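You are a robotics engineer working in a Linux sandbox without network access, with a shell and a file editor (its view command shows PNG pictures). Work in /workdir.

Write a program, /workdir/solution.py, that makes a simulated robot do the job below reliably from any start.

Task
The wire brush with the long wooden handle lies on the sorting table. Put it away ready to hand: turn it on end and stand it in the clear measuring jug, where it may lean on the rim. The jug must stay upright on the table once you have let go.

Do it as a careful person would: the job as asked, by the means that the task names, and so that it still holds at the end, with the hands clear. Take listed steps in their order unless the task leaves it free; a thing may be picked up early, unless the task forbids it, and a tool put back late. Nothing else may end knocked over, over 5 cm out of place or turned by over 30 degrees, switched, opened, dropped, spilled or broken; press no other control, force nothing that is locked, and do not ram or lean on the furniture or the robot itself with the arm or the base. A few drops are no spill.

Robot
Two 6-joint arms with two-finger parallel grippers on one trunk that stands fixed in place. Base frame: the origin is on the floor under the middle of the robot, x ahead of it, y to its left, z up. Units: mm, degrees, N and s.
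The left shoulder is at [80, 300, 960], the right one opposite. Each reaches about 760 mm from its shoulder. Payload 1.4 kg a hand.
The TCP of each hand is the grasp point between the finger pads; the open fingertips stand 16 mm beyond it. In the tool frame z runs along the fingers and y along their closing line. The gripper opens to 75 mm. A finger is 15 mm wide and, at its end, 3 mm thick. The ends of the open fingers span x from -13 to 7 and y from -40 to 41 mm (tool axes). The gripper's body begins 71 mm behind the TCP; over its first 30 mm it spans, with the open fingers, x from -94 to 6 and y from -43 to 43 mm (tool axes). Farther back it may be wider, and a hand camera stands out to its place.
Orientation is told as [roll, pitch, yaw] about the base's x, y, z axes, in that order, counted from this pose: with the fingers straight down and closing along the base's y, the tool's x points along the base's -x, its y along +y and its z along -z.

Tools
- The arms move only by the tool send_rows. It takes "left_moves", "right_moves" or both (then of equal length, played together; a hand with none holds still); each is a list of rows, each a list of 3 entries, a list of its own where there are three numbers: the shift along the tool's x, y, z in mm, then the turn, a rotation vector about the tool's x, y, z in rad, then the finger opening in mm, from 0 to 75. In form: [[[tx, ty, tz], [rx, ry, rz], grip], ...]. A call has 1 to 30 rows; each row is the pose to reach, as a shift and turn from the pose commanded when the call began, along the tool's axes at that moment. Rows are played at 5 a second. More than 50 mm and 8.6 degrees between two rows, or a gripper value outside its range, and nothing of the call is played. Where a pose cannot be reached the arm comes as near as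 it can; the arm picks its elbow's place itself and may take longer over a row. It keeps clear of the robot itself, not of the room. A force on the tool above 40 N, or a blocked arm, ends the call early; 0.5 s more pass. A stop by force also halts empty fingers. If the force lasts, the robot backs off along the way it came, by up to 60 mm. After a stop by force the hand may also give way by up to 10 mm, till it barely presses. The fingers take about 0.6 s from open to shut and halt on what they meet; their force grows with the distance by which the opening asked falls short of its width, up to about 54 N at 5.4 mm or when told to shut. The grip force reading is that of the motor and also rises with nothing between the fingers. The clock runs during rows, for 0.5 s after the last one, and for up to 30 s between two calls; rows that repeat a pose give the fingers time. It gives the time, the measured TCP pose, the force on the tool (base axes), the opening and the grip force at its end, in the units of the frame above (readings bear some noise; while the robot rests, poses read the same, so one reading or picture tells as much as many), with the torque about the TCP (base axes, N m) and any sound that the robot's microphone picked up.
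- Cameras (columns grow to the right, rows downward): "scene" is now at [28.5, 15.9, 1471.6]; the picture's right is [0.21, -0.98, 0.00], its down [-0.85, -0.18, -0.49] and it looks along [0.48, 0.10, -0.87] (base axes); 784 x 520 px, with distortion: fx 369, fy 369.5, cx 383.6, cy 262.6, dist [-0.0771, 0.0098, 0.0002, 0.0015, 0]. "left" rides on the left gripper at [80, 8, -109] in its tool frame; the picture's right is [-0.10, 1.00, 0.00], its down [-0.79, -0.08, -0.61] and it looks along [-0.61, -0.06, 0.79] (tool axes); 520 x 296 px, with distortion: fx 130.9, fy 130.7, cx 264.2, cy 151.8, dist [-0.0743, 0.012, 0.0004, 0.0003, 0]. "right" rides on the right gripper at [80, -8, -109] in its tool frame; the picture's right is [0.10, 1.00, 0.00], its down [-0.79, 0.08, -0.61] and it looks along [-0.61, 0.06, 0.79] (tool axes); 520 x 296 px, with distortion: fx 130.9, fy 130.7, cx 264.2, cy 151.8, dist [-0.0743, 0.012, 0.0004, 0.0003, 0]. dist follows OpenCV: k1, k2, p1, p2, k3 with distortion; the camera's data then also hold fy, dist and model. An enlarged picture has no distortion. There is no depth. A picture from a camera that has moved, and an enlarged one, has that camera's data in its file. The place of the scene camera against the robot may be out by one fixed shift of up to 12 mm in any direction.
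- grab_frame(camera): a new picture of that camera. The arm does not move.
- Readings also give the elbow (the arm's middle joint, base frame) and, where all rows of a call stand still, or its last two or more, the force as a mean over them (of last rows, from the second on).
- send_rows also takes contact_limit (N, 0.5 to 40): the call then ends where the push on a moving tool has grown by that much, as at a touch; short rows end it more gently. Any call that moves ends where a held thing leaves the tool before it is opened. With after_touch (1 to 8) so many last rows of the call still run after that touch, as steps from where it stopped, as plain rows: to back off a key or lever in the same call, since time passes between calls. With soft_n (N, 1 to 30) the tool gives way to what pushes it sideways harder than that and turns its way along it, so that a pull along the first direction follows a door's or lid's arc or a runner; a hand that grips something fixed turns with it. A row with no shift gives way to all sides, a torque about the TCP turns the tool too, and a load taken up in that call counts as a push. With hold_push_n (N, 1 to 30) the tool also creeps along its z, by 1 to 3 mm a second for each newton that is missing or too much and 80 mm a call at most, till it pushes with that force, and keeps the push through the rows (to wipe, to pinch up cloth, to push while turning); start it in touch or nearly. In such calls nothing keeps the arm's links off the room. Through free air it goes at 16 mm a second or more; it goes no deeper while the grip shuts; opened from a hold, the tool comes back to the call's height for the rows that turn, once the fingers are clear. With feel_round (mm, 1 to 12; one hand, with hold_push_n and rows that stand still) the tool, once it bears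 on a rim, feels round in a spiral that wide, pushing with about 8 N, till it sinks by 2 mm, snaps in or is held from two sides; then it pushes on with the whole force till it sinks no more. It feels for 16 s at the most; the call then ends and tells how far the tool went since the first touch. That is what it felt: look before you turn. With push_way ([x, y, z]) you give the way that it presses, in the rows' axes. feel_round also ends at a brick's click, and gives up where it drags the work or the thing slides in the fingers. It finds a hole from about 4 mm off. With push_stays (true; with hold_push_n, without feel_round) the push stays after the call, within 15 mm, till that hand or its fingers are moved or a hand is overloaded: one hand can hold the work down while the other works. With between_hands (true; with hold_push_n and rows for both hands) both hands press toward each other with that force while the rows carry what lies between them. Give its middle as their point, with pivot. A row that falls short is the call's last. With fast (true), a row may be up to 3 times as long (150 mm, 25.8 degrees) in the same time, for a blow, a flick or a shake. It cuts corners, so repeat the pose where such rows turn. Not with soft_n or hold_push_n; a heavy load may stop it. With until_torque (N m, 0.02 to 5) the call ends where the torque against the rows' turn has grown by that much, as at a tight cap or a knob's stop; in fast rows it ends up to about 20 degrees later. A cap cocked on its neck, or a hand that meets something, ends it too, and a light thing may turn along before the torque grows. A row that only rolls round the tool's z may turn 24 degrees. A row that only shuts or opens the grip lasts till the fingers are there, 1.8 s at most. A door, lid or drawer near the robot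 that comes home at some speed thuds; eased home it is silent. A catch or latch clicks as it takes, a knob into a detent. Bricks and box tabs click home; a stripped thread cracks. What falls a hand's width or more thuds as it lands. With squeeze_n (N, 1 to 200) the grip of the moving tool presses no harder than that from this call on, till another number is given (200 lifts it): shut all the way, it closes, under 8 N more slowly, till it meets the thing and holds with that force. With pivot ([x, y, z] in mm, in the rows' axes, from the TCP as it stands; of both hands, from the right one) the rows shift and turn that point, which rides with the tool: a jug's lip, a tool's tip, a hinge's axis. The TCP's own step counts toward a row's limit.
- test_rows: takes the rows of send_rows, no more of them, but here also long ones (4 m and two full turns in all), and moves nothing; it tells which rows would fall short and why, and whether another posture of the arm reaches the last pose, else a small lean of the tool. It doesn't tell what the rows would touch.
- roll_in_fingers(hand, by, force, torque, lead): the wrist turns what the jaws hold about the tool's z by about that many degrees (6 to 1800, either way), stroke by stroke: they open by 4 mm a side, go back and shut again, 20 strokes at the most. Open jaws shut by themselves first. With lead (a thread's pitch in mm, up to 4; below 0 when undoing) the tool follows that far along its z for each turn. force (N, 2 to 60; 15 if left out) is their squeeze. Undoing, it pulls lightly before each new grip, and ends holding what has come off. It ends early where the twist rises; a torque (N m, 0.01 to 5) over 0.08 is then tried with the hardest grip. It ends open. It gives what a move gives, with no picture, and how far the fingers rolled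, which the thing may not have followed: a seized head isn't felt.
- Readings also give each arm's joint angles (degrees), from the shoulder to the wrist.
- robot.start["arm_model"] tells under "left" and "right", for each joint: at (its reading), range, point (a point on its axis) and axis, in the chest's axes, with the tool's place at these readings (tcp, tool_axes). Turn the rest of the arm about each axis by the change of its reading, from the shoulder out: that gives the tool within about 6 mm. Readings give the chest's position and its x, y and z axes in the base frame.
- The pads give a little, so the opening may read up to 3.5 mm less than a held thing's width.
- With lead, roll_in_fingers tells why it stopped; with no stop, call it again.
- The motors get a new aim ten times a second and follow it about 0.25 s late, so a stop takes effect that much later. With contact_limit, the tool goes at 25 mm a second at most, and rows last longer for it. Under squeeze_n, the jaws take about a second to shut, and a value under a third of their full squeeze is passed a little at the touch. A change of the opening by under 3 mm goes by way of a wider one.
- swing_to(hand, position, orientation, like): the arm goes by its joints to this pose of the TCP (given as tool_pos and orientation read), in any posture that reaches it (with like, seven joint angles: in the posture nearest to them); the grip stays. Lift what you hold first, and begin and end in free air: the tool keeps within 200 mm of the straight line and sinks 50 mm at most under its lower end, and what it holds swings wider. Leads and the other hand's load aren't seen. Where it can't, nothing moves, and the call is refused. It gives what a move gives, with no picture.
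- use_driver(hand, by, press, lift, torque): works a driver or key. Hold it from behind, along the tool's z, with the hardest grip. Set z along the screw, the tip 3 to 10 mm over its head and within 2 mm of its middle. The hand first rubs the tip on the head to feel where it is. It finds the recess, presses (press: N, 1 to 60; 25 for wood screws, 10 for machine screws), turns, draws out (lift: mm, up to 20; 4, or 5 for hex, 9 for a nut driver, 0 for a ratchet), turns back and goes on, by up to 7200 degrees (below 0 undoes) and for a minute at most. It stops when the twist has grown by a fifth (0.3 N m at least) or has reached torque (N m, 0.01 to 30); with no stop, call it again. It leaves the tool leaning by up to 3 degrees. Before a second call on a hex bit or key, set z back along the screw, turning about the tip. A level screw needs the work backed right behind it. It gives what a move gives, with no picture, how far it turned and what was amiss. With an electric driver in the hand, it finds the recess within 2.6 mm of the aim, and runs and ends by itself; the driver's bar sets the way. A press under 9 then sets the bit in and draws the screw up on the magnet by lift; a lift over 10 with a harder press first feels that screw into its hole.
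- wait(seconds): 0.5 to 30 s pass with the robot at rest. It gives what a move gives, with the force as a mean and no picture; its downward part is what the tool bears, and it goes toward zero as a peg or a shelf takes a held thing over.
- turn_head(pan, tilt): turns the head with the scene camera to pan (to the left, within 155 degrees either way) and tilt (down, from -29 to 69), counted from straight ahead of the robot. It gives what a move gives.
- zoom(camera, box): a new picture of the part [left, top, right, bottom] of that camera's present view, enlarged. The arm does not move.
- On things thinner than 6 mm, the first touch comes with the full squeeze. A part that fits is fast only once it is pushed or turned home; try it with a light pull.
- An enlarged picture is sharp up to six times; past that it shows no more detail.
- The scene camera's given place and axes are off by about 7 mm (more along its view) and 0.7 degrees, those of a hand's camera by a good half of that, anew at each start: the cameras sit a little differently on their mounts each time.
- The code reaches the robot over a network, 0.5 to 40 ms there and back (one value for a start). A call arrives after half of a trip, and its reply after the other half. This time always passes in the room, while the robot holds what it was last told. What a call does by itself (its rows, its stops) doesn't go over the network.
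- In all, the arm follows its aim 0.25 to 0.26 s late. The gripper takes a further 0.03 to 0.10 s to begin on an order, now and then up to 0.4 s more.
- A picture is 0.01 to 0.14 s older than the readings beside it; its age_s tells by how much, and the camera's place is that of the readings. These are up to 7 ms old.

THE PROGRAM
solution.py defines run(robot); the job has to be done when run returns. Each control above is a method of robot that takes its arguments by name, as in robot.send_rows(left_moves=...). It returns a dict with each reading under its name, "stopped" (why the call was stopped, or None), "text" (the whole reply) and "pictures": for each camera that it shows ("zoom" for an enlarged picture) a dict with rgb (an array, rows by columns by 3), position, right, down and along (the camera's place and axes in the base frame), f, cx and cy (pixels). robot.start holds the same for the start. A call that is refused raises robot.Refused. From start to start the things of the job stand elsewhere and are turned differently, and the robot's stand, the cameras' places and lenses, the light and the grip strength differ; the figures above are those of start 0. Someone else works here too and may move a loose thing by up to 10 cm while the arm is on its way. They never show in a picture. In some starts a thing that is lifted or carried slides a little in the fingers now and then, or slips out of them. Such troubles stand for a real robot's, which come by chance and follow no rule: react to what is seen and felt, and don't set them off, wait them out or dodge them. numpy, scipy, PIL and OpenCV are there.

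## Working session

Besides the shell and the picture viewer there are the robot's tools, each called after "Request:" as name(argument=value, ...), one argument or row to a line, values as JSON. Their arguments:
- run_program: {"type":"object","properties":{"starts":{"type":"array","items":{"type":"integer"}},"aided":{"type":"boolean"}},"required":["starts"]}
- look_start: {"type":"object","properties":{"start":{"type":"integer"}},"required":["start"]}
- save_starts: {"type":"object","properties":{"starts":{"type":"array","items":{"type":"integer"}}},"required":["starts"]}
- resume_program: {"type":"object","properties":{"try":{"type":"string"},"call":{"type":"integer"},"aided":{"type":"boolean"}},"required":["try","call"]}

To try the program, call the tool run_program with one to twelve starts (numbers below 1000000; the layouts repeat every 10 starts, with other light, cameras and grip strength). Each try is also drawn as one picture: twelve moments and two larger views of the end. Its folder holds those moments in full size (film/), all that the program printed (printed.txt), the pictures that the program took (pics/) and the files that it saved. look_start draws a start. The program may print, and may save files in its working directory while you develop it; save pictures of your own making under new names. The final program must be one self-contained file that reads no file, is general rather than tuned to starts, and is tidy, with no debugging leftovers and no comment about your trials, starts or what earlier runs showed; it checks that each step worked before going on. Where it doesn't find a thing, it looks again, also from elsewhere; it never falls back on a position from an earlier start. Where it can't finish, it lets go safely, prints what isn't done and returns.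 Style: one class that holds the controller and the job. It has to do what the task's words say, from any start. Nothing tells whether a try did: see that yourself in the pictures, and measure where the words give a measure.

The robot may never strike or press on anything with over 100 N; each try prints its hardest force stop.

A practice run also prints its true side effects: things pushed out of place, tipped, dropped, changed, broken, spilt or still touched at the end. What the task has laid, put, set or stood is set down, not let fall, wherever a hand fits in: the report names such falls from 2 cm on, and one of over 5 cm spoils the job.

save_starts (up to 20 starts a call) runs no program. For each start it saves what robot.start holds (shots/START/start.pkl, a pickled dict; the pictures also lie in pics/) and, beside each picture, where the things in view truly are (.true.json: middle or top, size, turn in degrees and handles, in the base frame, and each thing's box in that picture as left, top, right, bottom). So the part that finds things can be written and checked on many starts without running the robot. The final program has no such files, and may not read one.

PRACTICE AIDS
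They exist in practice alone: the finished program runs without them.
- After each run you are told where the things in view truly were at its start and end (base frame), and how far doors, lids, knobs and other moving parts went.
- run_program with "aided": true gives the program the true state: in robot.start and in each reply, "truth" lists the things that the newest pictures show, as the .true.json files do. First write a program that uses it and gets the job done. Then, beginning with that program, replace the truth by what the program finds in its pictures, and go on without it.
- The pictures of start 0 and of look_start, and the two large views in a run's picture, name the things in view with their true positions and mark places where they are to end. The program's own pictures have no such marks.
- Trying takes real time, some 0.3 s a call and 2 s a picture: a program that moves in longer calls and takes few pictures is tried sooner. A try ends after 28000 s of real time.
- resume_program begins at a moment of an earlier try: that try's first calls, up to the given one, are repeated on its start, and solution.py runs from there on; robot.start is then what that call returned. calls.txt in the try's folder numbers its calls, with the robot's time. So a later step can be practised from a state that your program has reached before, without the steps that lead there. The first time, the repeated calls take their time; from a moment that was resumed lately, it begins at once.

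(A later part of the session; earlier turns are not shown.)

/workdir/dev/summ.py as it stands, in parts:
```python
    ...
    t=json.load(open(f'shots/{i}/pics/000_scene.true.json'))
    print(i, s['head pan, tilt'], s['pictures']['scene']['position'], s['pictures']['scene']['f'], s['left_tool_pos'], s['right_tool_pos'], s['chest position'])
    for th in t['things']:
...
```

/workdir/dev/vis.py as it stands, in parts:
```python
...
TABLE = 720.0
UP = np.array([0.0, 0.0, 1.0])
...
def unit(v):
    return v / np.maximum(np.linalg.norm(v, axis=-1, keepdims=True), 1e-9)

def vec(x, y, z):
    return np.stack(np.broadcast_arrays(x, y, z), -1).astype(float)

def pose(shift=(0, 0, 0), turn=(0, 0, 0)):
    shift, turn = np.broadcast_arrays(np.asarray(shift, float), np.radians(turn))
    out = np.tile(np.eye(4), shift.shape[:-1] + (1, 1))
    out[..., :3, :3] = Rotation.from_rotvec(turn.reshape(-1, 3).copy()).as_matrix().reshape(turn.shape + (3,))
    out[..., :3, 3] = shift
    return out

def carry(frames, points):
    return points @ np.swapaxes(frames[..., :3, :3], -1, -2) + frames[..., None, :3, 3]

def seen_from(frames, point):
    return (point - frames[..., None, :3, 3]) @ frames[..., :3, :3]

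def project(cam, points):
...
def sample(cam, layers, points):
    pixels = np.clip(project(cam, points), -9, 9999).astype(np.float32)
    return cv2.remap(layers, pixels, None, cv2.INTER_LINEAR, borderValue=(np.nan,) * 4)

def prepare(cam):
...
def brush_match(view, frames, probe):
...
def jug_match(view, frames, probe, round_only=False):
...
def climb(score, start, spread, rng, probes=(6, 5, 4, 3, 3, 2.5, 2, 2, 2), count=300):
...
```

View /workdir/dev/v.png

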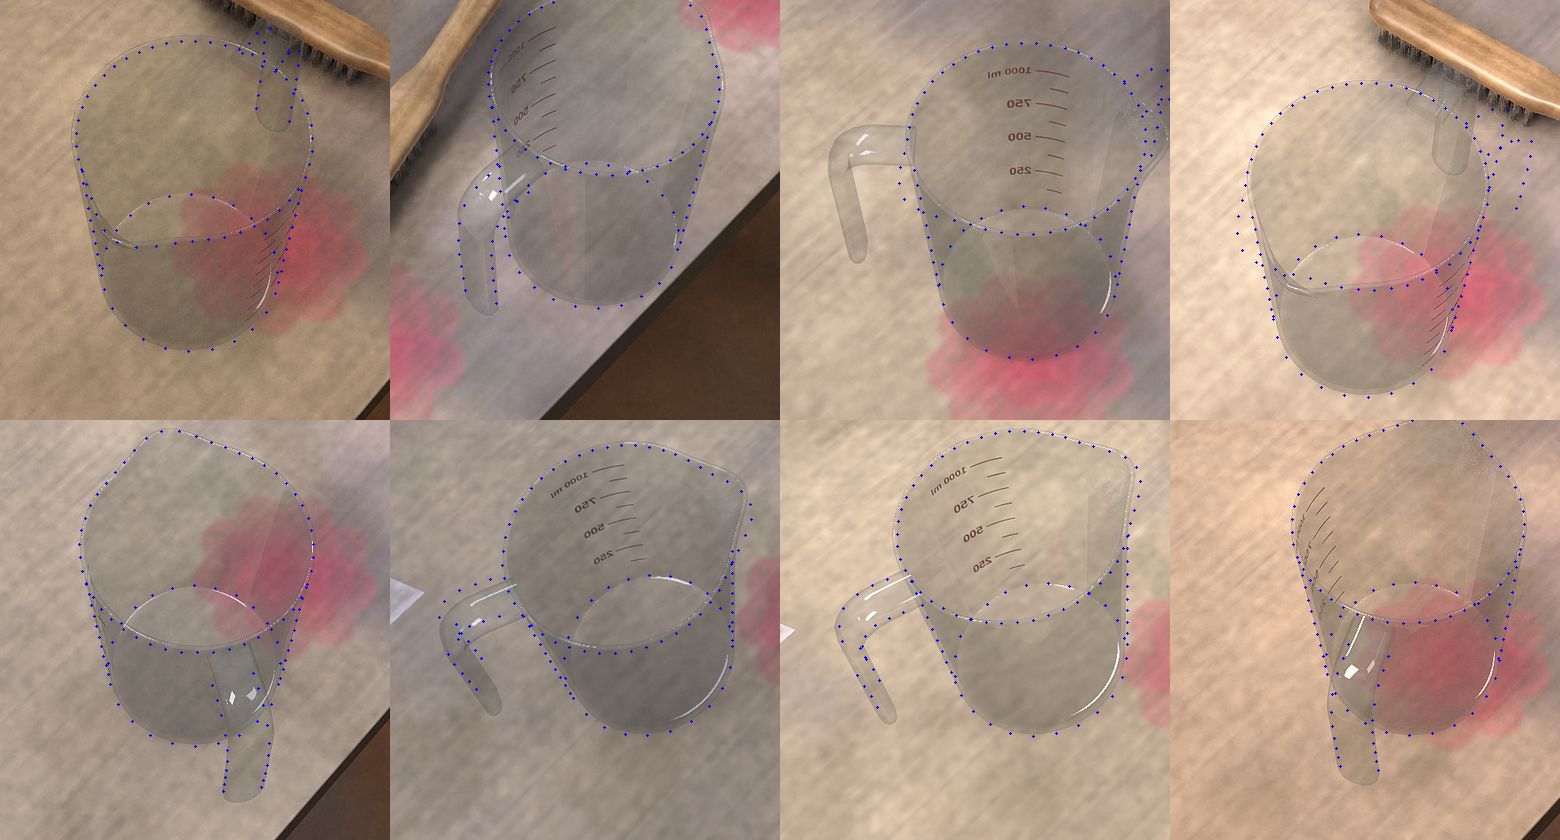

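```bash
cd /workdir; cat > dev/t_jug2.py <<'E'
import sys; sys.path.insert(0,'dev')
from vis import *
import pickle,glob,time,json
np.set_printoptions(precision=2,suppress=True,linewidth=170)
rng=np.random.default_rng(0)
fr=lambda p: pose(vec(p[...,0],p[...,1],TABLE),vec(0,0,p[...,2]))
D=[]
for f in sorted(glob.glob('runs/004*/survey.pkl')):
    d=pickle.load(open(f,'rb')); t=d['truth']['measuring jug']; a=np.radians(t['yaw']); jc=np.array(t['centre'][:2])-14*np.array([np.cos(a),np.sin(a)])
    v=prepare(d['jug'])
    X,Y=np.meshgrid(np.arange(-30,30,1.),np.arange(-30,30,1.)); P=vec(X+jc[0],Y+jc[1],t['yaw']).reshape(-1,3)
    p=P[jug_match(v,fr(P),1.5)[0].argmax()]; D.append((v,fr(p[None])))
def sc(v,F,edges,darker,probe):
    st=sample(v,v['layers'],carry(F,edges-probe*darker))-sample(v,v['layers'],carry(F,edges+probe*darker))
    return np.nan_to_num(np.tanh(st[...,0]/0.06)/(1+(st[...,0]/0.4)**4)).mean(-1)
def hs(P,probe):
    tot=0
    ztop,r1,z1,r2,z2,th,w=[P[:,i,None] for i in range(7)]
    t=np.linspace(0,1,7)
    H=np.concatenate([vec(np.array([68,76,84]),0,ztop),vec(r1+(r2-r1)*t,0,z1*0+112+(z2*0+50-112)*t)],1)
    for v,F in D:
        eye=seen_from(F,v['position'])
        for way in(1,-1):
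            n=way*unit(np.cross(np.gradient(H,axis=1),eye-H))
            tot=tot+sc(v,F,H+th[...,None]*n+w[...,None]*np.sign(n)*[0,1,0],-n,probe)
    return tot/len(D)/2
for k in range(2): print(climb(hs,[128,96,110,90,45,3.5,7],[5,4,.1,5,.1,1,1.5],rng,(3,3,2.5,2,2,2,1.5,1.5,1.5,1.5,1.5,1.5)))
def rs(P,probe):
    tot=0; r,a,w,e,z,dz=[P[:,i,None,None] for i in range(6)]
    an=np.radians(np.arange(0,360,4))[:,None]; ring=vec(np.cos(an[:,0]),np.sin(an[:,0]),0)
    g=np.exp(-np.abs((an-np.pi)/w)**e)
    rim=(r+a*g)*ring+(z+dz*g)*UP
    for v,F in D:
        eye=seen_from(F,v['position']); n=unit(np.cross(np.roll(rim,1,1)-np.roll(rim,-1,1),eye-rim)); n=-n*np.sign(n[...,2:])
        tot=tot+sc(v,F,rim,n,probe)
    return tot/len(D)
for pr in(1.5,2.5,3.5): print(pr,climb(rs,[59.5,12,.33,2,145,0],[1,2,.05,.2,1,1],rng,(pr,)*8,150))
def bs(P,probe):
    tot=0; r,z=[P[:,i,None,None] for i in range(2)]
    an=np.radians(np.arange(0,360,4)); rim=r*vec(np.cos(an),np.sin(an),0)+z*UP
    for v,F in D:
        eye=seen_from(F,v['position']); n=unit(np.cross(np.roll(rim,1,1)-np.roll(rim,-1,1),eye-rim)); n=n*np.sign(n[...,2:])
        tot=tot+sc(v,F,rim,n,probe)
    return tot/len(D)
for pr in(1.5,2.5,3.5): print(pr,climb(bs,[51,2],[1,2],rng,(pr,)*5,100))
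E
python3 dev/t_jug2.py
cat > dev/t_br.py <<'E'
import sys; sys.path.insert(0,'dev')
from vis import *
import pickle,glob,time,json
np.set_printoptions(precision=2,suppress=True,linewidth=170)
rng=np.random.default_rng(0)
REST=pose(vec(0,0,TABLE+np.array([33,15,15,7])),vec(np.array([0,84,-84,180]),0,0))
fr=lambda p,k=0: pose(vec(p[...,0],p[...,1],0),vec(0,0,p[...,2]))@REST[k]
def coarse(v):
    X,Y=np.meshgrid(np.arange(200,900,7.),np.arange(-520,520,7.))
    G=vec(X,Y,TABLE+33); w=np.nan_to_num(sample(v,v['layers'],G)[...,1])
    ridge=cv2.blur(cv2.morphologyEx(w,cv2.MORPH_TOPHAT,np.ones((7,7))),(3,3))
    S=G.reshape(-1,3)[np.argsort(-ridge.ravel())[:300]]
    P=vec(S[:,:1],S[:,1:2],np.arange(0,360,5)).reshape(-1,3)
    s=brush_match(v,fr(P),6)[0]; out=[]
    for k in range(3):
        i=s.argmax(); out.append((P[i],s[i])); s[np.linalg.norm((P-P[i])[:,:2],axis=1)<150]=-1
    return out
for f in sorted(glob.glob('runs/004*/survey.pkl')):
    d=pickle.load(open(f,'rb')); t=d['truth']['wire brush']; jc=np.array(t['centre'][:2])
    t0=time.time(); o=[]
    c=coarse(prepare(d['scene'])); o.append(' '.join(f'{np.linalg.norm(p[:2]-jc):.0f}:{s:.2f}' for p,s in c))
    v=prepare(d['brush']); res=[]
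    for fl in(0,180):
      for k in range(4):
        p0=c[0][0]+[0,0,fl]; e=v['position']; p0[:2]=e[:2]+(p0[:2]-e[:2])*(e[2]-REST[k,2,3])/(e[2]-753)
        res.append(climb(lambda P,pr: brush_match(v,fr(P,k),pr)[0],p0,[8,8,3],rng,count=100))
    p=max(res,key=lambda r:r[1])[0]
    print(f[9:16],o,p[:2]-jc,f'{(p[2]-t["yaw"]+180)%360-180:.0f}',np.array([r[1] for r in res]),f'{time.time()-t0:.1f}s')
E
python3 dev/t_br.py
```

```text
(array([135.06,  96.66, 110.04,  94.24,  44.94,   4.4 ,   7.49]), np.float32(0.6656862))
(array([135.15,  96.74, 110.04,  94.13,  45.06,   4.41,   7.48]), np.float32(0.66557306))
1.5 (array([ 59.38,  11.94,   0.27,   2.04, 144.92,   0.31]), np.float32(0.5589838))
2.5 (array([ 58.23,  10.53,   0.28,   2.03, 145.15,   1.82]), np.float32(0.5667245))
3.5 (array([ 57.06,  11.64,   0.27,   1.93, 145.02,   1.1 ]), np.float32(0.54951465))
1.5 (array([50.31,  2.16]), np.float32(0.5842497))
2.5 (array([50.33,  1.9 ]), np.float32(0.58262795))
3.5 (array([48.7 ,  6.13]), np.float32(0.57963246))
start11 ['12:0.85 187:0.57 375:0.53'] [16.94  0.99] -0 [0.94 0.71 0.79 0.58 0.51 0.5  0.52 0.45] 0.6s
start17 ['30:0.78 308:0.61 199:0.58'] [31.78  2.35] 1 [0.88 0.54 0.65 0.54 0.56 0.61 0.48 0.36] 0.5s
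start20 ['12:0.80 315:0.60 232:0.50'] [-4.69 -9.47] 0 [0.88 0.48 0.42 0.57 0.56 0.44 0.51 0.46] 0.5s
start21 ['21:0.81 215:0.57 322:0.42'] [-16.48  -3.33] 1 [0.96 0.79 0.88 0.65 0.55 0.52 0.58 0.52] 0.5s
start22 ['7:0.95 281:0.54 477:0.45'] [-8.72 -2.4 ] 1 [0.98 0.81 0.9  0.69 0.65 0.55 0.68 0.51] 0.6s
start23 ['11:0.94 156:0.53 359:0.48'] [ 6.15 -2.76] 0 [0.95 0.53 0.42 0.62 0.57 0.52 0.57 0.41] 0.5s
start24 ['17:0.87 210:0.61 424:0.53'] [13.35 -7.76] -1 [0.96 0.8  0.66 0.63 0.59 0.5  0.53 0.45] 0.5s
start25 ['14:0.78 257:0.63 490:0.49'] [  2.98 -17.66] 0 [0.92 0.53 0.55 0.59 0.57 0.55 0.6  0.53] 0.5s
start26 ['3:0.80 269:0.52 350:0.52'] [-3.44 -3.22] 0 [0.94 0.62 0.56 0.63 0.59 0.39 0.57 0.42] 0.6s
start27 ['18:0.80 328:0.55 216:0.53'] [16.36 -9.09] 0 [0.85 0.5  0.61 0.56 0.49 0.61 0.47 0.4 ] 0.5s
start28 ['9:0.74 301:0.53 205:0.48'] [8.02 9.23] -0 [0.91 0.59 0.67 0.59 0.41 0.54 0.47 0.37] 0.5s
start29 ['17:0.82 293:0.63 228:0.40'] [  5.38 -11.93] 0 [0.85 0.52 0.64 0.58 0.5  0.61 0.47 0.34] 0.5s
```

```bash
cd /workdir
cat > dev/t_map.py <<'E'
import sys; sys.path.insert(0,'dev')
from vis import *
from scipy import ndimage
import pickle,glob,time,json
from PIL import Image
ims=[]
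for f in sorted(glob.glob('runs/004*/survey.pkl')):
    d=pickle.load(open(f,'rb')); cam=d['scene']
    CELL=8
    X,Y=np.meshgrid(np.arange(0,1100,CELL),np.arange(-800,800,CELL),indexing='ij'); G=vec(X,Y,TABLE)
    red,green,blue=cv2.split(np.log(cv2.GaussianBlur(cam['rgb'].astype(np.float32),(0,0),1.0)+6))
    col=cv2.merge([(red+green+blue)/3,red-blue,green-(red+blue)/2])
    flat=sample(cam,col,G)
    bright=(flat[...,0]>np.nanpercentile(flat[...,0],70))&(np.abs(flat[...,2])<0.06)
    light,warm,tint=cv2.split(col-np.median(flat[bright],0))
    busy=cv2.GaussianBlur(np.abs(warm-cv2.medianBlur(warm,5)),(0,0),3)
    clutter=(tint>0.1)|(warm<-0.35)|((warm>0.6)&(tint<-0.2))
    clutter=ndimage.binary_opening(ndimage.binary_fill_holes(ndimage.binary_closing(clutter,np.ones((11,11)))),np.ones((5,5)))
    plain=(light-1.5*np.maximum(warm+2*np.minimum(tint,0),-0.05)>-0.55)&~clutter&(light>-0.7)
    top=sample(cam,plain.astype(np.float32),G)>0.5
    lab,n=ndimage.label(ndimage.binary_opening(top,np.ones((5,5))))
    top=lab==1+np.argmax(np.bincount(lab.ravel())[1:])
    hull=cv2.fillConvexPoly(np.zeros(top.shape,np.uint8),cv2.convexHull(cv2.findNonZero(top.astype(np.uint8))),1)
    H=20*np.cumprod([sample(cam,clutter.astype(np.float32),G+z*UP)>0.5 for z in range(0,180,20)],0).sum(0)
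    rgb=np.nan_to_num(sample(cam,cam['rgb'].astype(np.float32),G)).astype(np.uint8)
    m=np.stack([H*1.4,hull*100+top*80,hull*0],-1).astype(np.uint8)
    ims.append(np.vstack([rgb[::-1,::-1],m[::-1,::-1]]))
M=np.vstack([np.hstack(ims[i:i+6]) for i in(0,6)])
Image.fromarray(cv2.resize(M,None,fx=1.3,fy=1.3)).save('dev/v.png')
def balls(g):
    h=g/2
    half=np.array([[-3,h+1,8,9],[-12,h+3,-15,15],[-30,h+4,-40,20],[-12,h+4,-62,18],[-70,h+4,-62,20],[-20,22,-88,28],[-68,22,-88,28]])
    return np.vstack([half,half*[1,-1,1,1],[[-44,0,-125,38],[-44,0,-166,48],[87,0,-120,24],[40,0,-118,14]]])
ims=[]
for s,t in((1,'down'),(8,'down'),(3,'in'),(3,'away'),(1,'away'),(8,'away')):
    e={e['tag']:e for e in pickle.load(open(f'runs/003_start{s}/log.pkl','rb'))}[t]; r=e['r']
    T=np.eye(4); T[:3,3]=r['right_tool_pos']; T[:3,:3]=Rotation.from_euler('xyz',r['right_orientation'],degrees=True).as_matrix()@np.diag([-1,1,-1])
    B=balls(r['right_finger_gap']); P=carry(T,B[:,:3]); c=e['zoom']; im=np.clip(c['rgb']**0.7*5.3,0,255).astype(np.uint8)
    for u,p,b in zip(project(c,P),P,B): cv2.circle(im,tuple(np.round(u).astype(int)),int(b[3]*c['f']/((p-c['position'])@c['along'])),(0,255,0),1)
    ims.append(cv2.resize(im,(470,312),interpolation=cv2.INTER_AREA))
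Image.fromarray(np.vstack([np.hstack(ims[i:i+3]) for i in(0,3)])).save('dev/v2.png')
E
python3 dev/t_map.py
```

```text
(no output)
```

View /workdir/dev/v.png

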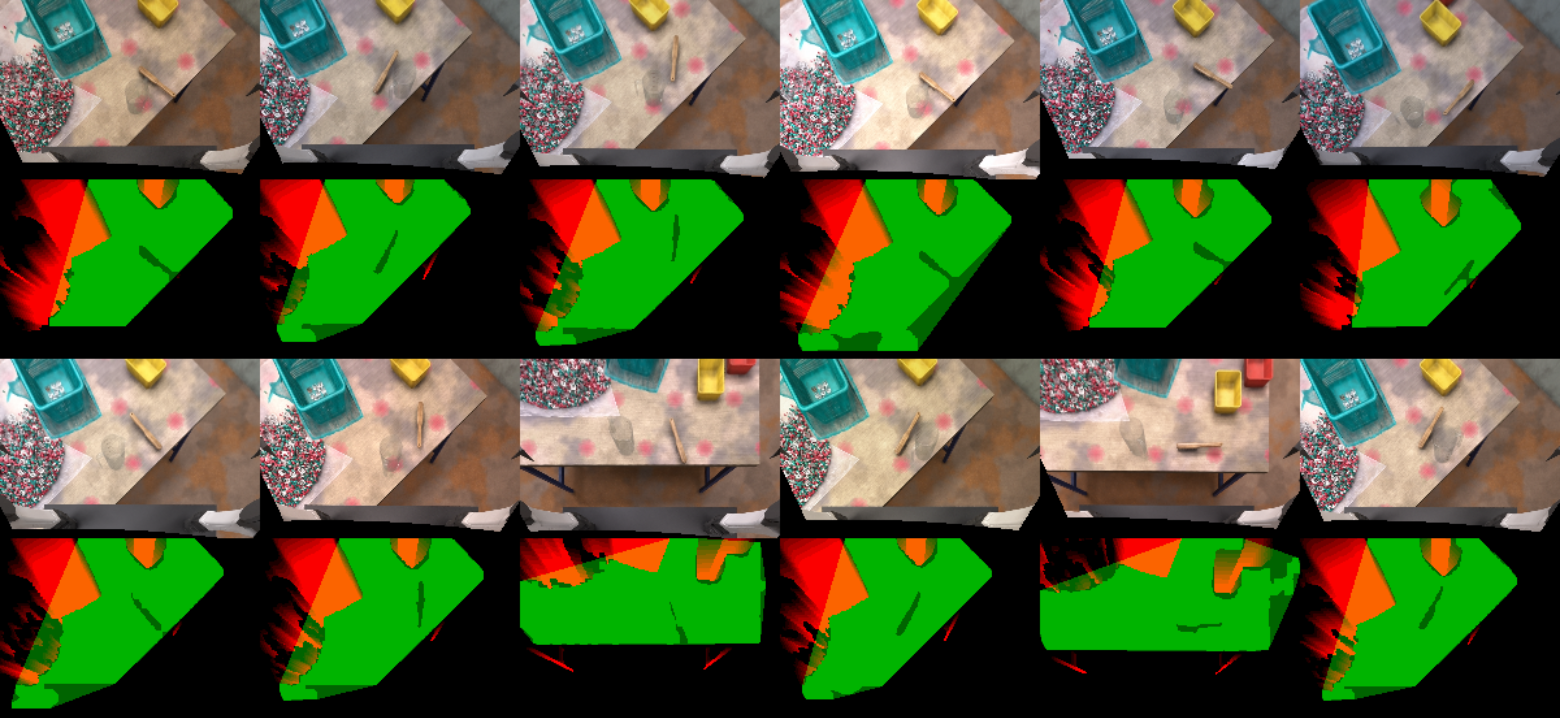

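View /workdir/dev/v2.png

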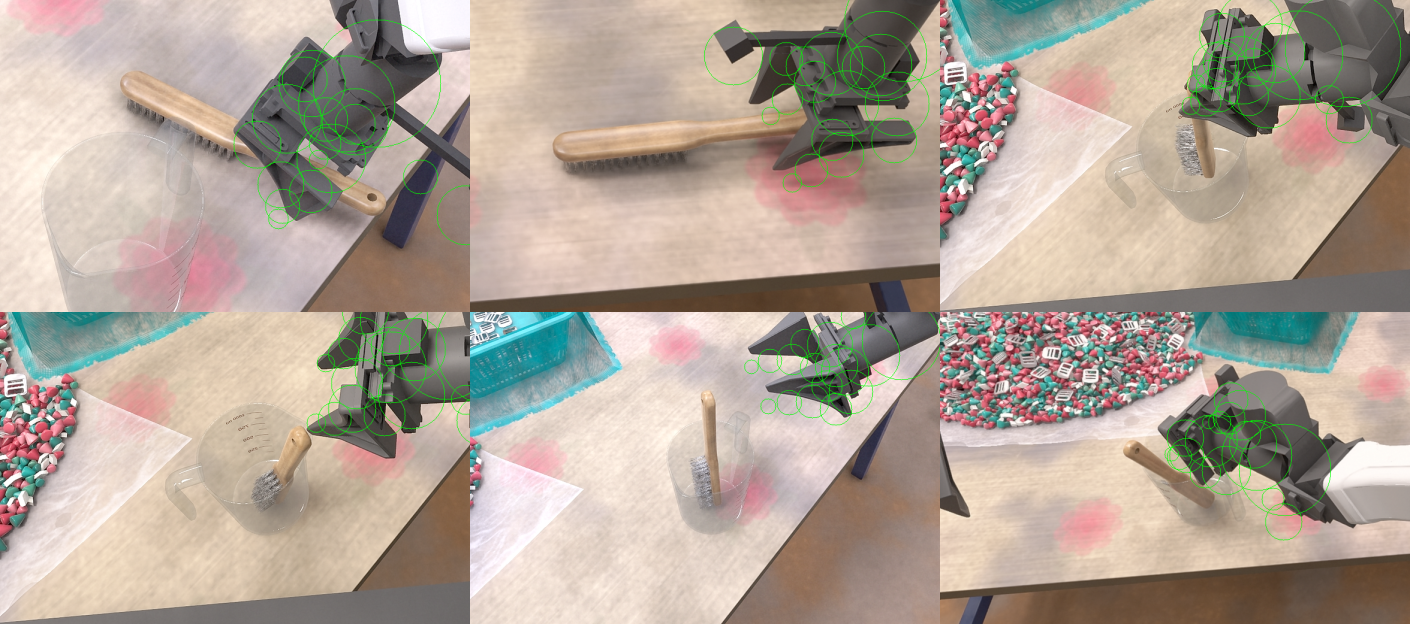

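```bash
cd /workdir; cat > dev/t_map.py <<'E'
import sys; sys.path.insert(0,'dev')
from vis import *
from scipy import ndimage
import pickle,glob,time,json
from PIL import Image
ims=[]
for f in sorted(glob.glob('runs/004*/survey.pkl')):
    d=pickle.load(open(f,'rb')); cam=d['scene']
    CELL=8
    X,Y=np.meshgrid(np.arange(208,1100,CELL),np.arange(-800,800,CELL),indexing='ij'); G=vec(X,Y,TABLE)
    red,green,blue=cv2.split(np.log(cv2.GaussianBlur(cam['rgb'].astype(np.float32),(0,0),1.0)+6))
    col=cv2.merge([(red+green+blue)/3,red-blue,green-(red+blue)/2])
    flat=sample(cam,col,G)
    bright=(flat[...,0]>np.nanpercentile(flat[...,0],70))&(np.abs(flat[...,2])<0.06)
    light,warm,tint=cv2.split(col-np.median(flat[bright],0))
    busy=cv2.GaussianBlur(np.abs(tint-cv2.blur(tint,(7,7))),(0,0),3)
    clutter=(tint>0.1)|(warm<-0.4)|((warm>0.7)&(tint<-0.2))|(busy>0.025)
    clutter=ndimage.binary_opening(ndimage.binary_fill_holes(ndimage.binary_closing(clutter,np.ones((11,11)))),np.ones((5,5)))
    step=cv2.morphologyEx(light,cv2.MORPH_GRADIENT,np.ones((3,3)))
    plain=(light-1.5*np.maximum(warm+2*np.minimum(tint,0),0)>-0.55)&~clutter&(step<0.2)
    top=sample(cam,ndimage.binary_erosion(plain).astype(np.float32),G)>0.5
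    lab,n=ndimage.label(ndimage.binary_opening(top,np.ones((3,3))))
    top=lab==1+np.argmax(np.bincount(lab.ravel())[1:])
    hull=cv2.fillConvexPoly(np.zeros(top.shape,np.uint8),cv2.convexHull(cv2.findNonZero(top.astype(np.uint8))),1)
    H=20*np.cumprod([sample(cam,clutter.astype(np.float32),G+z*UP)>0.5 for z in range(0,180,20)],0).sum(0)
    m=np.stack([H*1.4,hull*100+top*80,hull*0],-1).astype(np.uint8)
    ims.append(m[::-1,::-1])
M=np.vstack([np.hstack(ims[i:i+6]) for i in(0,6)])
Image.fromarray(cv2.resize(M,None,fx=1.3,fy=1.3)).save('dev/v.png')
E
python3 dev/t_map.py
```

```text
(no output)
```

View /workdir/dev/v.png

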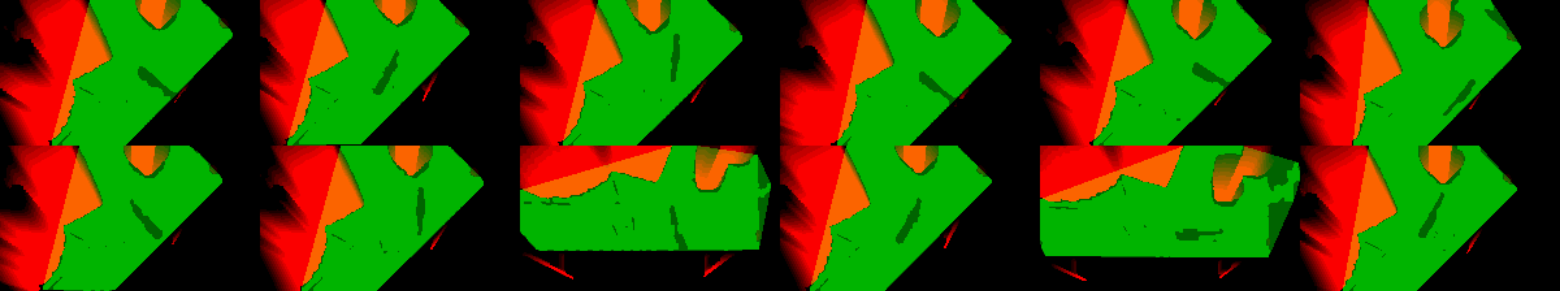

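```bash
cd /workdir; cat > main.py <<'E'
"""Stands the wire brush, head down, in the clear measuring jug.

Poses are 4 x 4 matrices in the base frame; lengths are in mm and angles in degrees. The brush's
frame lies in the middle of its wood, with x toward the head and z away from the bristles. The
jug's frame lies in the middle of its base, with x toward its handle.
"""

from itertools import product

import cv2
import numpy as np
from numpy.linalg import inv, norm
from scipy import ndimage
from scipy.spatial.transform import Rotation

UP = np.array([0.0, 0.0, 1.0])
TABLE = 720.0
CELL = 8.0
MAP_X, MAP_Y = np.arange(208, 1100, CELL), np.arange(-800, 800, CELL)

SIDE = {"left": 1, "right": -1}
FINGERS_DOWN = np.diag([-1.0, 1.0, -1.0, 1.0])
UPPER_ARM, FOREARM, FOREARM_BEND, WRIST_LINK = 264.0, 252.2, np.radians(13.76), 74.0
WRIST_IN_TOOL = np.array([[-44.0, 0.0, -166.3]])
JOINT_LOW = np.array([-95.0, -35.0, 28.0, -83.0, -72.0, -113.0])
JOINT_HIGH = np.array([95.0, 110.0, 155.0, 83.0, 72.0, 113.0])
TRUNK_BOXES = np.array([[[-200, -400, 0], [150, 400, 900]], [[-200, -90, 0], [110, 90, 1600]]])
OPEN = 64.0

JUG_HEIGHT, JUG_RIM, JUG_BASE, JUG_FLOOR = 145.0, 59.0, 50.3, 2.0
JUG_HANDLE_BOX = np.array([[-72.0, -12.0, 30.0], [101.0, 12.0, 142.0]])
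JUG_HANDLE = np.array([[68, 0, 135], [76, 0, 135], [84, 0, 135]]
                      + [[96.7 - 0.42 * k, 0, 112 - 10.3 * k] for k in range(7)])
OVER_JUG = JUG_HEIGHT + 50.0

HEAD_BOX = np.array([[0.0, -15.0, -7.0], [131.0, 15.0, 7.0]])
BRISTLE_BOX = np.array([[13.0, -12.0, -33.0], [121.0, 12.0, -7.5]])
BRUSH_FOOT = np.array([[133.0, 0.0, -11.0]])
BRUSH_BALANCE = np.array([[40.0, 0.0, 0.0]])
BRUSH_BALLS = np.array([[x, 0, 0, 13] for x in (-120, -90, -60, -30)]
                       + [[x, 0, -13, 21] for x in (10, 45, 80, 113)], float)
BRUSH_RESTS = ((33.0, 0.0), (15.0, 84.0), (15.0, -84.0), (7.0, 180.0))  # wood's height and roll

HEAD_VIEWS = ((-3, 53), (-25, 58), (20, 58), (0, 45))
JUG_SEEN, BRUSH_SEEN = 0.4, 0.7
NO_WAY = 1000.0


# Geometry

def vec(x, y, z):
    return np.stack(np.broadcast_arrays(x, y, z), -1).astype(float)


def unit(v):
    return v / np.maximum(norm(v, axis=-1, keepdims=True), 1e-9)


def pose(shift=(0, 0, 0), turn=(0, 0, 0)):
    """Poses from shifts and rotation vectors."""
    shift, turn = np.broadcast_arrays(np.asarray(shift, float), np.radians(turn))
    frames = np.tile(np.eye(4), shift.shape[:-1] + (1, 1))
    turns = Rotation.from_rotvec(turn.reshape(-1, 3).copy()).as_matrix()
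    frames[..., :3, :3] = turns.reshape(turn.shape + (3,))
    frames[..., :3, 3] = shift
    return frames


def place_of(frames):
    return frames[..., :3, 3]


def turn_of(frames):
    return Rotation.from_matrix(frames[..., :3, :3]).as_rotvec(degrees=True)


def heading_of(frame):
    return np.degrees(np.arctan2(frame[1, 0], frame[0, 0]))


def on_table(spots, height=0.0, roll=0.0):
    """Poses of a level thing from rows of x, y and heading."""
    x, y, heading = np.moveaxis(np.asarray(spots), -1, 0)
    return pose(vec(x, y, TABLE + height), vec(0, 0, heading)) @ pose(turn=(roll, 0, 0))


def raised(frames, height):
    return pose(height * UP) @ frames


def to_base(frames, points):
    return points @ np.swapaxes(frames[..., :3, :3], -1, -2) + frames[..., None, :3, 3]


def to_frame(frames, points):
    return (points - frames[..., None, :3, 3]) @ frames[..., :3, :3]


def signed_distance(excess):
    return norm(np.maximum(excess, 0), axis=-1) + np.minimum(excess.max(-1), 0)


def box_distance(box, points):
    return signed_distance(np.maximum(box[0] - points, points - box[1]))


def crosses(box, points, rays):
    """Whether rays that leave the points pass through the box."""
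    ends = (box[:, None, None] - points) / (rays + 1e-9)
    return np.maximum(ends.min(0).max(-1), 0) < ends.max(0).min(-1)


def shortfall(value, good, poor):
    """A cost that is 0 from good upward and 1 at poor."""
    return (np.maximum(good - value, 0) / (good - poor)) ** 2


def climb(score, start, spread, probes, count=150, first_count=None):
    """Maximises score(trials, probe) by the cross-entropy method, one round for each probe."""
    rng = np.random.default_rng(0)
    best = mean = np.array(start, float)
    scatter = np.diag(np.square(spread, dtype=float))
    least = scatter * 3e-4
    size = first_count or count
    for probe in probes:
        trials = np.vstack([best, mean, rng.multivariate_normal(mean, scatter, size)])
        elite = trials[np.argsort(-score(trials, probe))[:count // 8]]
        centre = elite.mean(0) if size > count else mean
        scatter = (elite - centre).T @ (elite - centre) / len(elite) + least
        best, mean, size = elite[0], elite.mean(0), count
    return best


# Arm model

def arm_base(hand):
    return np.array([60.0, 300.0 * SIDE[hand], 960.0])


def joints_for(hand, tools):
    """Joint angles for tool poses; beyond the reach, the elbow's angle falls below its range."""
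    x, y, z = (tools[..., :3, k] for k in range(3))
    wrist = to_base(tools, WRIST_IN_TOOL)[..., 0, :] - arm_base(hand)
    swing = np.arctan2(wrist[..., 1], wrist[..., 0])
    outward = vec(np.cos(swing), np.sin(swing), 0)
    pitch = np.arctan2((z * outward).sum(-1), -z[..., 2])
    yaw = np.arcsin(np.clip((z * np.cross(UP, outward)).sum(-1), -1, 1))
    yaw_axis = outward * np.cos(pitch)[..., None] + UP * np.sin(pitch)[..., None]
    roll = np.arctan2((yaw_axis * y).sum(-1), -(yaw_axis * x).sum(-1))
    ahead = norm(wrist[..., :2], axis=-1) - 20 - WRIST_LINK * np.sin(pitch)
    above = wrist[..., 2] + WRIST_LINK * np.cos(pitch)
    cosine = (ahead ** 2 + above ** 2 - UPPER_ARM ** 2 - FOREARM ** 2) / (2 * UPPER_ARM * FOREARM)
    bend = np.arccos(np.clip(cosine, -1, 1)) - np.maximum(cosine - 1, 0)
    shoulder = np.arctan2(ahead, above) - np.arctan2(FOREARM * np.sin(bend),
                                                     UPPER_ARM + FOREARM * np.cos(bend))
    elbow = bend + FOREARM_BEND
    nod = np.pi - pitch - shoulder - elbow
    return np.degrees(np.stack([swing, shoulder, elbow, nod, yaw, roll], -1))


def slack(joints):
    """Degrees left to the nearest joint limit."""
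    return np.minimum(joints - JOINT_LOW, JOINT_HIGH - joints).min(-1)


def nearest_joints(hand, tool):
    """Joint angles within the limits that bring the tool close to the pose."""
    joints = joints_for(hand, tool)
    joints += max(JOINT_LOW[2] - joints[2], 0) * np.array([0, -0.5, 1, -0.5, 0, 0])
    return np.clip(joints, JOINT_LOW, JOINT_HIGH)


def arm_at(hand, joints, gap=OPEN):
    """Tool poses, and the centres and radii of balls that cover the arm, fingertips first."""
    swing, shoulder, elbow, nod, yaw, roll = np.moveaxis(np.radians(joints)[..., None], -2, 0)
    outward = np.concatenate([np.cos(swing), np.sin(swing), 0 * swing], -1)

    def link(angle):
        return outward * np.sin(angle) + UP * np.cos(angle)

    pitch = shoulder + elbow + nod
    top = arm_base(hand) + 20 * outward
    middle = top + UPPER_ARM * link(shoulder)
    end = middle + FOREARM * link(shoulder + elbow - FOREARM_BEND)
    wrist = end + WRIST_LINK * link(pitch)
    z = link(pitch) * np.cos(yaw) + np.cross(UP, outward) * np.sin(yaw)
    under = link(pitch + np.pi / 2)
    x = under * np.cos(roll) + np.cross(z, under) * np.sin(roll)
    tools = np.tile(np.eye(4), z.shape[:-1] + (1, 1))
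    tools[..., :3, :] = np.stack([x, np.cross(z, x), z, wrist], -1)
    tools = tools @ pose(-WRIST_IN_TOOL[0])

    half = gap / 2
    pairs = [(-3, half + 1, 8, 8), (-12, half + 3, -15, 14), (-30, half + 4, -40, 20),
             (-12, half + 4, -62, 18), (-70, half + 4, -62, 20), (-20, 22, -88, 28),
             (-68, 22, -88, 28)]
    balls = np.array([(a, way * b, c, r) for a, b, c, r in pairs for way in (1, -1)]
                     + [(-44, 0, -125, 38), (-44, 0, -166, 48), (87, 0, -120, 22),
                        (40, 0, -118, 14)])
    links = [wrist - 55 * under] + [end + (middle - end) * k / 5 for k in range(5)]
    links += [middle + (top - middle) * k / 4 for k in range(5)]
    centres = np.concatenate([to_base(tools, balls[:, :3]), np.stack(links, -2)], -2)
    return tools, centres, np.r_[balls[:, 3], 36, 46, 38, 38, 42, 50, 66, 50, 42, 42, 55]


# Pictures

def project(view, points):
    relative = points - view["position"]
    depth = np.maximum(relative @ view["along"], 1.0)
    x, y = relative @ view["right"] / depth, relative @ view["down"] / depth
    if "dist" in view:
        k1, k2, p1, p2, k3 = view["dist"]
        r2 = np.minimum(x * x + y * y, 25)
        gain = 1 + r2 * (k1 + r2 * (k2 + r2 * k3)) + 2 * p1 * y + 2 * p2 * x
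        x, y = x * gain + p2 * r2, y * gain + p1 * r2
    return np.stack([view["cx"] + view["f"] * x, view["cy"] + view.get("fy", view["f"]) * y], -1)


def sample(view, layers, points):
    """The layers' values where a 2-D array of points is seen; NaN outside the picture."""
    pixels = np.clip(project(view, points), -9, 9999).astype(np.float32)
    return cv2.remap(layers, pixels, None, cv2.INTER_LINEAR, borderValue=(np.nan,) * 4)


def colours(view):
    """Log lightness, red over blue and green tint, each counted from the bare table's."""
    smooth = cv2.GaussianBlur(view["rgb"].astype(np.float32), (0, 0), 1.0)
    red, green, blue = cv2.split(np.log(smooth + 6))
    light, warm, tint = (red + green + blue) / 3, red - blue, green - (red + blue) / 2
    pallor = light - 10 * np.maximum(np.abs(tint) - 0.04, 0)
    bare = pallor >= np.percentile(pallor, 65)
    return [layer - np.median(layer[bare]) for layer in (light, warm, tint)], bare


def feature_layers(view, centres, radii):
    """Lightness, wood colour, fine grain, and whether one of the given balls may hide a pixel."""
    (light, warm, tint), bare = colours(view)
    wood = np.maximum(warm + 2 * np.minimum(tint, 0) - 4 * np.maximum(tint - 0.08, 0), -0.08)
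    grey = np.log(view["rgb"].mean(2, dtype=np.float32) + 12)
    grain = cv2.GaussianBlur(np.abs(grey - cv2.medianBlur(grey, 5)), (0, 0), 2.0)
    grain = np.tanh(np.maximum(grain / (np.median(grain[bare]) + 1e-3) - 1.5, 0) / 1.5)
    rows, columns = np.indices(light.shape)
    rays = unit(view["along"] + (columns[..., None] - view["cx"]) / view["f"] * view["right"]
                + (rows[..., None] - view["cy"]) / view["f"] * view["down"])
    hidden = np.zeros(light.shape, bool)
    for offset, radius in zip(centres - view["position"], radii):
        if norm(offset) > radius + 15:
            hidden |= rays @ offset > np.sqrt(offset @ offset - radius ** 2)
    return np.dstack([light, wood, grain, hidden]).astype(np.float32)


def rating(match, hidden):
    """The mean match of the points that can be seen, and their share of all points."""
    shown = np.isfinite(match) & (hidden < 0.5)
    return np.where(shown, match, 0).sum(-1) / np.maximum(shown.sum(-1), 1), shown.mean(-1)


def brush_match(view, frames, probe):
    """How well the picture shows the brush at each pose: score, mean match and share seen."""
    eye = to_frame(frames, view["position"])
    stations = np.linspace(-116, 116, 18)
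    spine = vec(np.r_[stations, stations, [-121] * 4, [118] * 4], 0, 0)
    swing = np.radians(np.r_[[0] * 18, [180] * 18, -40, -75, -105, -140, 40, 75, 105, 140])
    half_width = np.interp(spine[:, :1], [-115, -9, 16], [12, 10, 15])
    rays = unit(eye - spine)
    across = unit(np.cross(rays, [1.0, 0.0, 0.0]))
    normal = across * np.cos(swing)[:, None] + np.cross(across, rays) * np.sin(swing)[:, None]
    outline = (spine + (half_width - 4.5) * unit(normal * [1, 1, 0])
               + 2.5 * np.sign(normal) * UP + 4.5 * normal)
    inside = outline - probe * normal
    inner = sample(view, view["layers"], to_base(frames, inside))
    step = inner - sample(view, view["layers"], to_base(frames, outline + probe * normal))
    wooden = np.clip(inner[..., 1] / 0.12, 0, 1)
    match = wooden * (np.tanh(np.maximum(step[..., 1], 0) / 0.2)
                      + np.tanh(np.hypot(step[..., 1] / 0.25, step[..., 0] / 0.5))) / 2
    match = np.where(crosses(BRISTLE_BOX, inside, rays), 0.6 * inner[..., 2] * (1 - wooden), match)

    tufts = vec(np.linspace(22, 112, 5)[:, None, None], [[-7], [7]], [-16, -27]).reshape(-1, 3)
    found = sample(view, view["layers"], to_base(frames, tufts))
    wiry = found[..., 2] * np.clip(1.5 - found[..., 1] / 0.12, 0, 1) - 0.4
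    wiry *= (1 - found[..., 3]) * ~crosses(HEAD_BOX, tufts, unit(eye - tufts))
    score = (np.nan_to_num(np.maximum(match, 0.45 * inner[..., 3]), nan=0.45).mean(-1)
             + 0.25 * np.nan_to_num(wiry).mean(-1))
    return score, *rating(match, inner[..., 3])


def jug_match(view, frames, probe, body_only=False):
    """How well the picture shows the jug at each pose: score, mean match and share seen.

    Each clear wall dims what lies behind it, so every edge has a known darker side.
    """
    eye = to_frame(frames, view["position"])
    angle = np.radians(np.arange(0, 360, 15 if body_only else 7.5))
    ring = vec(np.cos(angle), np.sin(angle), 0)
    spout = 0 if body_only else 12 * np.exp(-((angle[:, None] - np.pi) / 0.27) ** 2)
    edges, darker = [], []
    for loop, wall in (((JUG_RIM + spout) * ring + JUG_HEIGHT * UP, -UP),
                       (JUG_BASE * ring[::2] + JUG_FLOOR * UP, UP)):
        normal = unit(np.cross(np.roll(loop, 1, 0) - np.roll(loop, -1, 0), eye - loop))
        edges.append(np.broadcast_to(loop, normal.shape))
        darker.append(normal * np.sign(normal @ wall)[..., None])
    share = np.linspace(0.1, 0.9, 5 if body_only else 10)[:, None]
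    flare = JUG_RIM - JUG_BASE
    graze = (JUG_BASE + flare * eye[..., 2] / JUG_HEIGHT) / norm(eye[..., :2], axis=-1)
    for way in (1, -1):
        bearing = np.arctan2(eye[..., 1], eye[..., 0]) + way * np.arccos(np.minimum(graze, 1))
        outward = vec(np.cos(bearing), np.sin(bearing), 0)
        edges.append(outward * (JUG_BASE + flare * share) + JUG_HEIGHT * share * UP)
        darker.append(np.broadcast_to(-outward, edges[-1].shape))
        if not body_only:
            normal = way * unit(np.cross(np.gradient(JUG_HANDLE, axis=0), eye - JUG_HANDLE))
            edges.append(JUG_HANDLE + 4.4 * normal + np.sign(normal) * [0, 7.5, 0])
            darker.append(-normal)
    edges, darker = np.concatenate(edges, 1), np.concatenate(darker, 1)
    bright = sample(view, view["layers"], to_base(frames, edges - probe * darker))
    step = (bright - sample(view, view["layers"], to_base(frames, edges + probe * darker)))
    match = np.tanh(step[..., 0] / 0.06) / (1 + (step[..., 0] / 0.4) ** 4)
    return np.nan_to_num(match).mean(-1), *rating(match, bright[..., 3])


class BrushJob:
    """Controller and job. A step that fails raises RuntimeError, and the job looks anew."""

    def __init__(self, robot):
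        self.robot = robot
        self.reply = robot.start
        self.aim = {hand: self.tool(hand) for hand in SIDE}
        self.opening = dict.fromkeys(SIDE, OPEN)
        self.scene = robot.start["pictures"]["scene"]
        self.scene_shift = np.zeros(3)  # correction of the scene camera's place
        self.map_origin = vec(MAP_X[0], MAP_Y[0], 0)
        self.edge_map = np.zeros((len(MAP_X), len(MAP_Y)))  # distance inside the table's edge
        self.height_map = np.zeros_like(self.edge_map)  # height of other things on the table
        self.jug = None
        self.jug_filled = False
        self.rest = BRUSH_RESTS[0]
        self.hand = None  # the hand at work
        self.held = None  # the brush's pose in that hand's tool frame

    # Moving

    def tool(self, hand):
        turn = Rotation.from_euler("xyz", self.reply[f"{hand}_orientation"], degrees=True)
        return pose(self.reply[f"{hand}_tool_pos"], turn.as_rotvec(degrees=True)) @ FINGERS_DOWN

    def gap(self, hand):
        return self.reply[f"{hand}_finger_gap"]

    def play(self, hand, tools, **options):
        """Sends the poses as rows, and tells whether they ran to their end."""
        for part in np.array_split(tools, -(-len(tools) // 30)):
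            steps = inv(self.aim[hand]) @ part
            rows = [[shift.tolist(), turn.tolist(), self.opening[hand]]
                    for shift, turn in zip(place_of(steps), np.radians(turn_of(steps)))]
            self.reply = self.robot.send_rows(**{f"{hand}_moves": rows}, **options)
            self.aim[hand] = self.tool(hand) if self.reply["stopped"] else part[-1]
            self.check_hold()
            if self.reply["stopped"]:
                return False
        return True

    def check_hold(self):
        if self.held is not None and self.gap(self.hand) < 7:
            self.held = None
            raise RuntimeError("the brush slipped out of the fingers")

    def line(self, hand, goal, step=14.0, **options):
        """Moves the commanded pose straight to the goal, and tells whether it got there."""
        start = self.aim[hand]
        change = inv(start) @ goal
        count = 1 + int(max(norm(place_of(change)) / step, norm(turn_of(change)) / 4))
        share = np.linspace(0, 1, count + 1)[1:, None]
        return self.play(hand, start @ pose(share * place_of(change), share * turn_of(change)),
                         **options)

    def steer(self, hand, goal, tolerance=None):
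        """Moves straight so that the reading comes to the goal, making up for the soft joints."""
        for _ in range(1 if tolerance is None else 3):
            lag = inv(self.tool(hand)) @ self.aim[hand]
            lag = pose(np.clip(place_of(lag), -20, 20), np.clip(turn_of(lag), -5, 5))
            if not self.line(hand, goal @ lag):
                raise RuntimeError(f"the {hand} hand was stopped: {self.reply['stopped']}")
            if tolerance and norm(place_of(goal) - place_of(self.tool(hand))) < tolerance:
                return

    def follow(self, hand, path):
        """Plays a finely spaced path of joint angles, easing in and out."""
        tools = arm_at(hand, path)[0]
        steps = inv(tools[:-1]) @ tools[1:]
        effort = np.max([norm(place_of(steps), axis=1) / 28, norm(turn_of(steps), axis=1) / 7,
                         np.abs(np.diff(path, axis=0)).max(1) / 8], 0)
        effort = np.r_[0, np.cumsum(effort + 1e-6)]
        rows = np.arange(int(effort[-1]) + 3)
        pace = np.cumsum(np.minimum(np.minimum(rows, rows[::-1]) + 1, 3))
        joints = [np.interp(pace / pace[-1] * effort[-1], effort, column) for column in path.T]
        if not self.play(hand, arm_at(hand, np.transpose(joints))[0]):
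            raise RuntimeError(f"the {hand} arm was stopped: {self.reply['stopped']}")
        if norm(place_of(self.aim[hand]) - place_of(self.tool(hand))) > 50:
            raise RuntimeError(f"the {hand} arm fell short of its goal")

    def rise(self, hand, height):
        """Goes up as straight as the joints allow."""
        path = [nearest_joints(hand, raised(self.aim[hand], part))
                for part in np.linspace(0, height, 40)]
        self.follow(hand, np.vstack([joints_for(hand, self.aim[hand]), path]))

    def travel(self, hand, goal):
        """Goes to the goal on a curve in joint space that keeps clear of everything."""
        start, end = joints_for(hand, self.aim[hand]), nearest_joints(hand, goal)
        held = self.held if hand == self.hand else None

        def curves(bends, count):
            t = np.linspace(0, 1, count)[:, None]
            bulge = 4 * t * (1 - t) * ((1 - t) * bends[..., None, :6] + t * bends[..., None, 6:])
            return np.clip(start + t * (end - start) + bulge,
                           np.minimum(JOINT_LOW, start), np.maximum(JOINT_HIGH, start))

        def score(bends, _):
            path = curves(bends, 24)
            from_jug, from_rest = self.room(hand, path, held, whole_robot=True)
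            cost = (10 * shortfall(from_jug, 50, 15) + 10 * shortfall(from_rest, 45, 10)
                    + 0.5 * shortfall(from_jug, 130, 40))
            if held is not None:
                balance = to_base(arm_at(hand, path)[0] @ held, BRUSH_BALANCE)[..., 0, :]
                cost += shortfall(self.lookup(self.edge_map, balance), 200, 50)
                cost += ((balance[..., 2] - TABLE) / 400) ** 2
            return -cost.mean(-1) - norm(np.diff(path, axis=-2), axis=-1).sum(-1) / 150

        spread = np.tile([12, 12, 15, 15, 10, 10], 2) * min(1, 0.1 + norm(end - start) / 60)
        path = curves(climb(score, np.zeros(12), spread, range(8), 120, 300), 150)
        room = np.min(self.room(hand, path, held, whole_robot=True), 0)
        if room.min() < min(10, room[0] - 5, room[-1] - 5):
            raise RuntimeError(f"the {hand} arm has no clear way")
        self.follow(hand, path)

    def set_fingers(self, hand, opening):
        self.opening[hand] = opening
        self.play(hand, np.array([self.aim[hand]] * 3))

    def park(self, hand):
        goal = (pose((290, 480 * SIDE[hand], 1030), (0, 0, 38 * SIDE[hand]))
                @ pose(turn=(0, -20, 0)) @ FINGERS_DOWN)
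        if norm(place_of(goal) - place_of(self.tool(hand))) > 40:
            lacking = TABLE + 130 - self.tool(hand)[2, 3]
            if lacking > 10:
                self.rise(hand, lacking)
            self.opening[hand] = OPEN
            self.travel(hand, goal)

    # Seeing

    def view_of(self, picture, camera):
        """The picture with its camera's corrected place and its feature layers."""
        shift, margin = (self.scene_shift, 8) if camera == "scene" else (0, 0)
        view = dict(picture, position=picture["position"] + shift)
        arms = [arm_at(hand, joints_for(hand, self.tool(hand)), self.gap(hand)) for hand in SIDE]
        view["layers"] = feature_layers(view, np.vstack([arm[1] for arm in arms]),
                                        np.hstack([arm[2] for arm in arms]) + margin)
        return view

    def close_up(self, point, reach):
        """An enlarged scene picture of all within reach of the point."""
        height, width = self.scene["rgb"].shape[:2]
        point = point - self.scene_shift
        depth = (point - self.scene["position"]) @ self.scene["along"]
        size = np.array([width, height])
        half = size * min(reach * self.scene["f"] / depth / height, 0.5)
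        middle = np.clip(project(self.scene, point), half, size - half)
        box = [int(edge) for edge in np.r_[middle - half, middle + half]]
        return self.view_of(self.robot.zoom(camera="scene", box=box)["pictures"]["zoom"], "scene")

    def overview(self, pan, tilt):
        """Turns the head and takes a whole scene picture."""
        if np.abs(np.subtract(self.reply["head pan, tilt"], (pan, tilt))).max() > 1:
            self.reply = self.robot.turn_head(pan=pan, tilt=tilt)
        self.scene = self.robot.grab_frame(camera="scene")["pictures"]["scene"]
        return self.view_of(self.scene, "scene")

    def map_table(self, view):
        """Maps where the table ends and how high the coloured things on it may be."""
        grid = vec(MAP_X[:, None], MAP_Y, TABLE) + self.scene_shift
        (light, warm, tint), _ = colours(view)
        pale = sample(view, light, grid)
        light -= np.nanpercentile(pale, 85)
        warm -= np.median(sample(view, warm, grid)[pale > np.nanpercentile(pale, 70)])
        busy = cv2.GaussianBlur(np.abs(tint - cv2.blur(tint, (7, 7))), (0, 0), 3)
        things = (tint > 0.1) | (warm < -0.4) | ((warm > 0.7) & (tint < -0.2)) | (busy > 0.025)
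        things = ndimage.binary_fill_holes(ndimage.binary_closing(things, np.ones((11, 11))))
        labels, count = ndimage.label(ndimage.binary_opening(things, np.ones((9, 9))))
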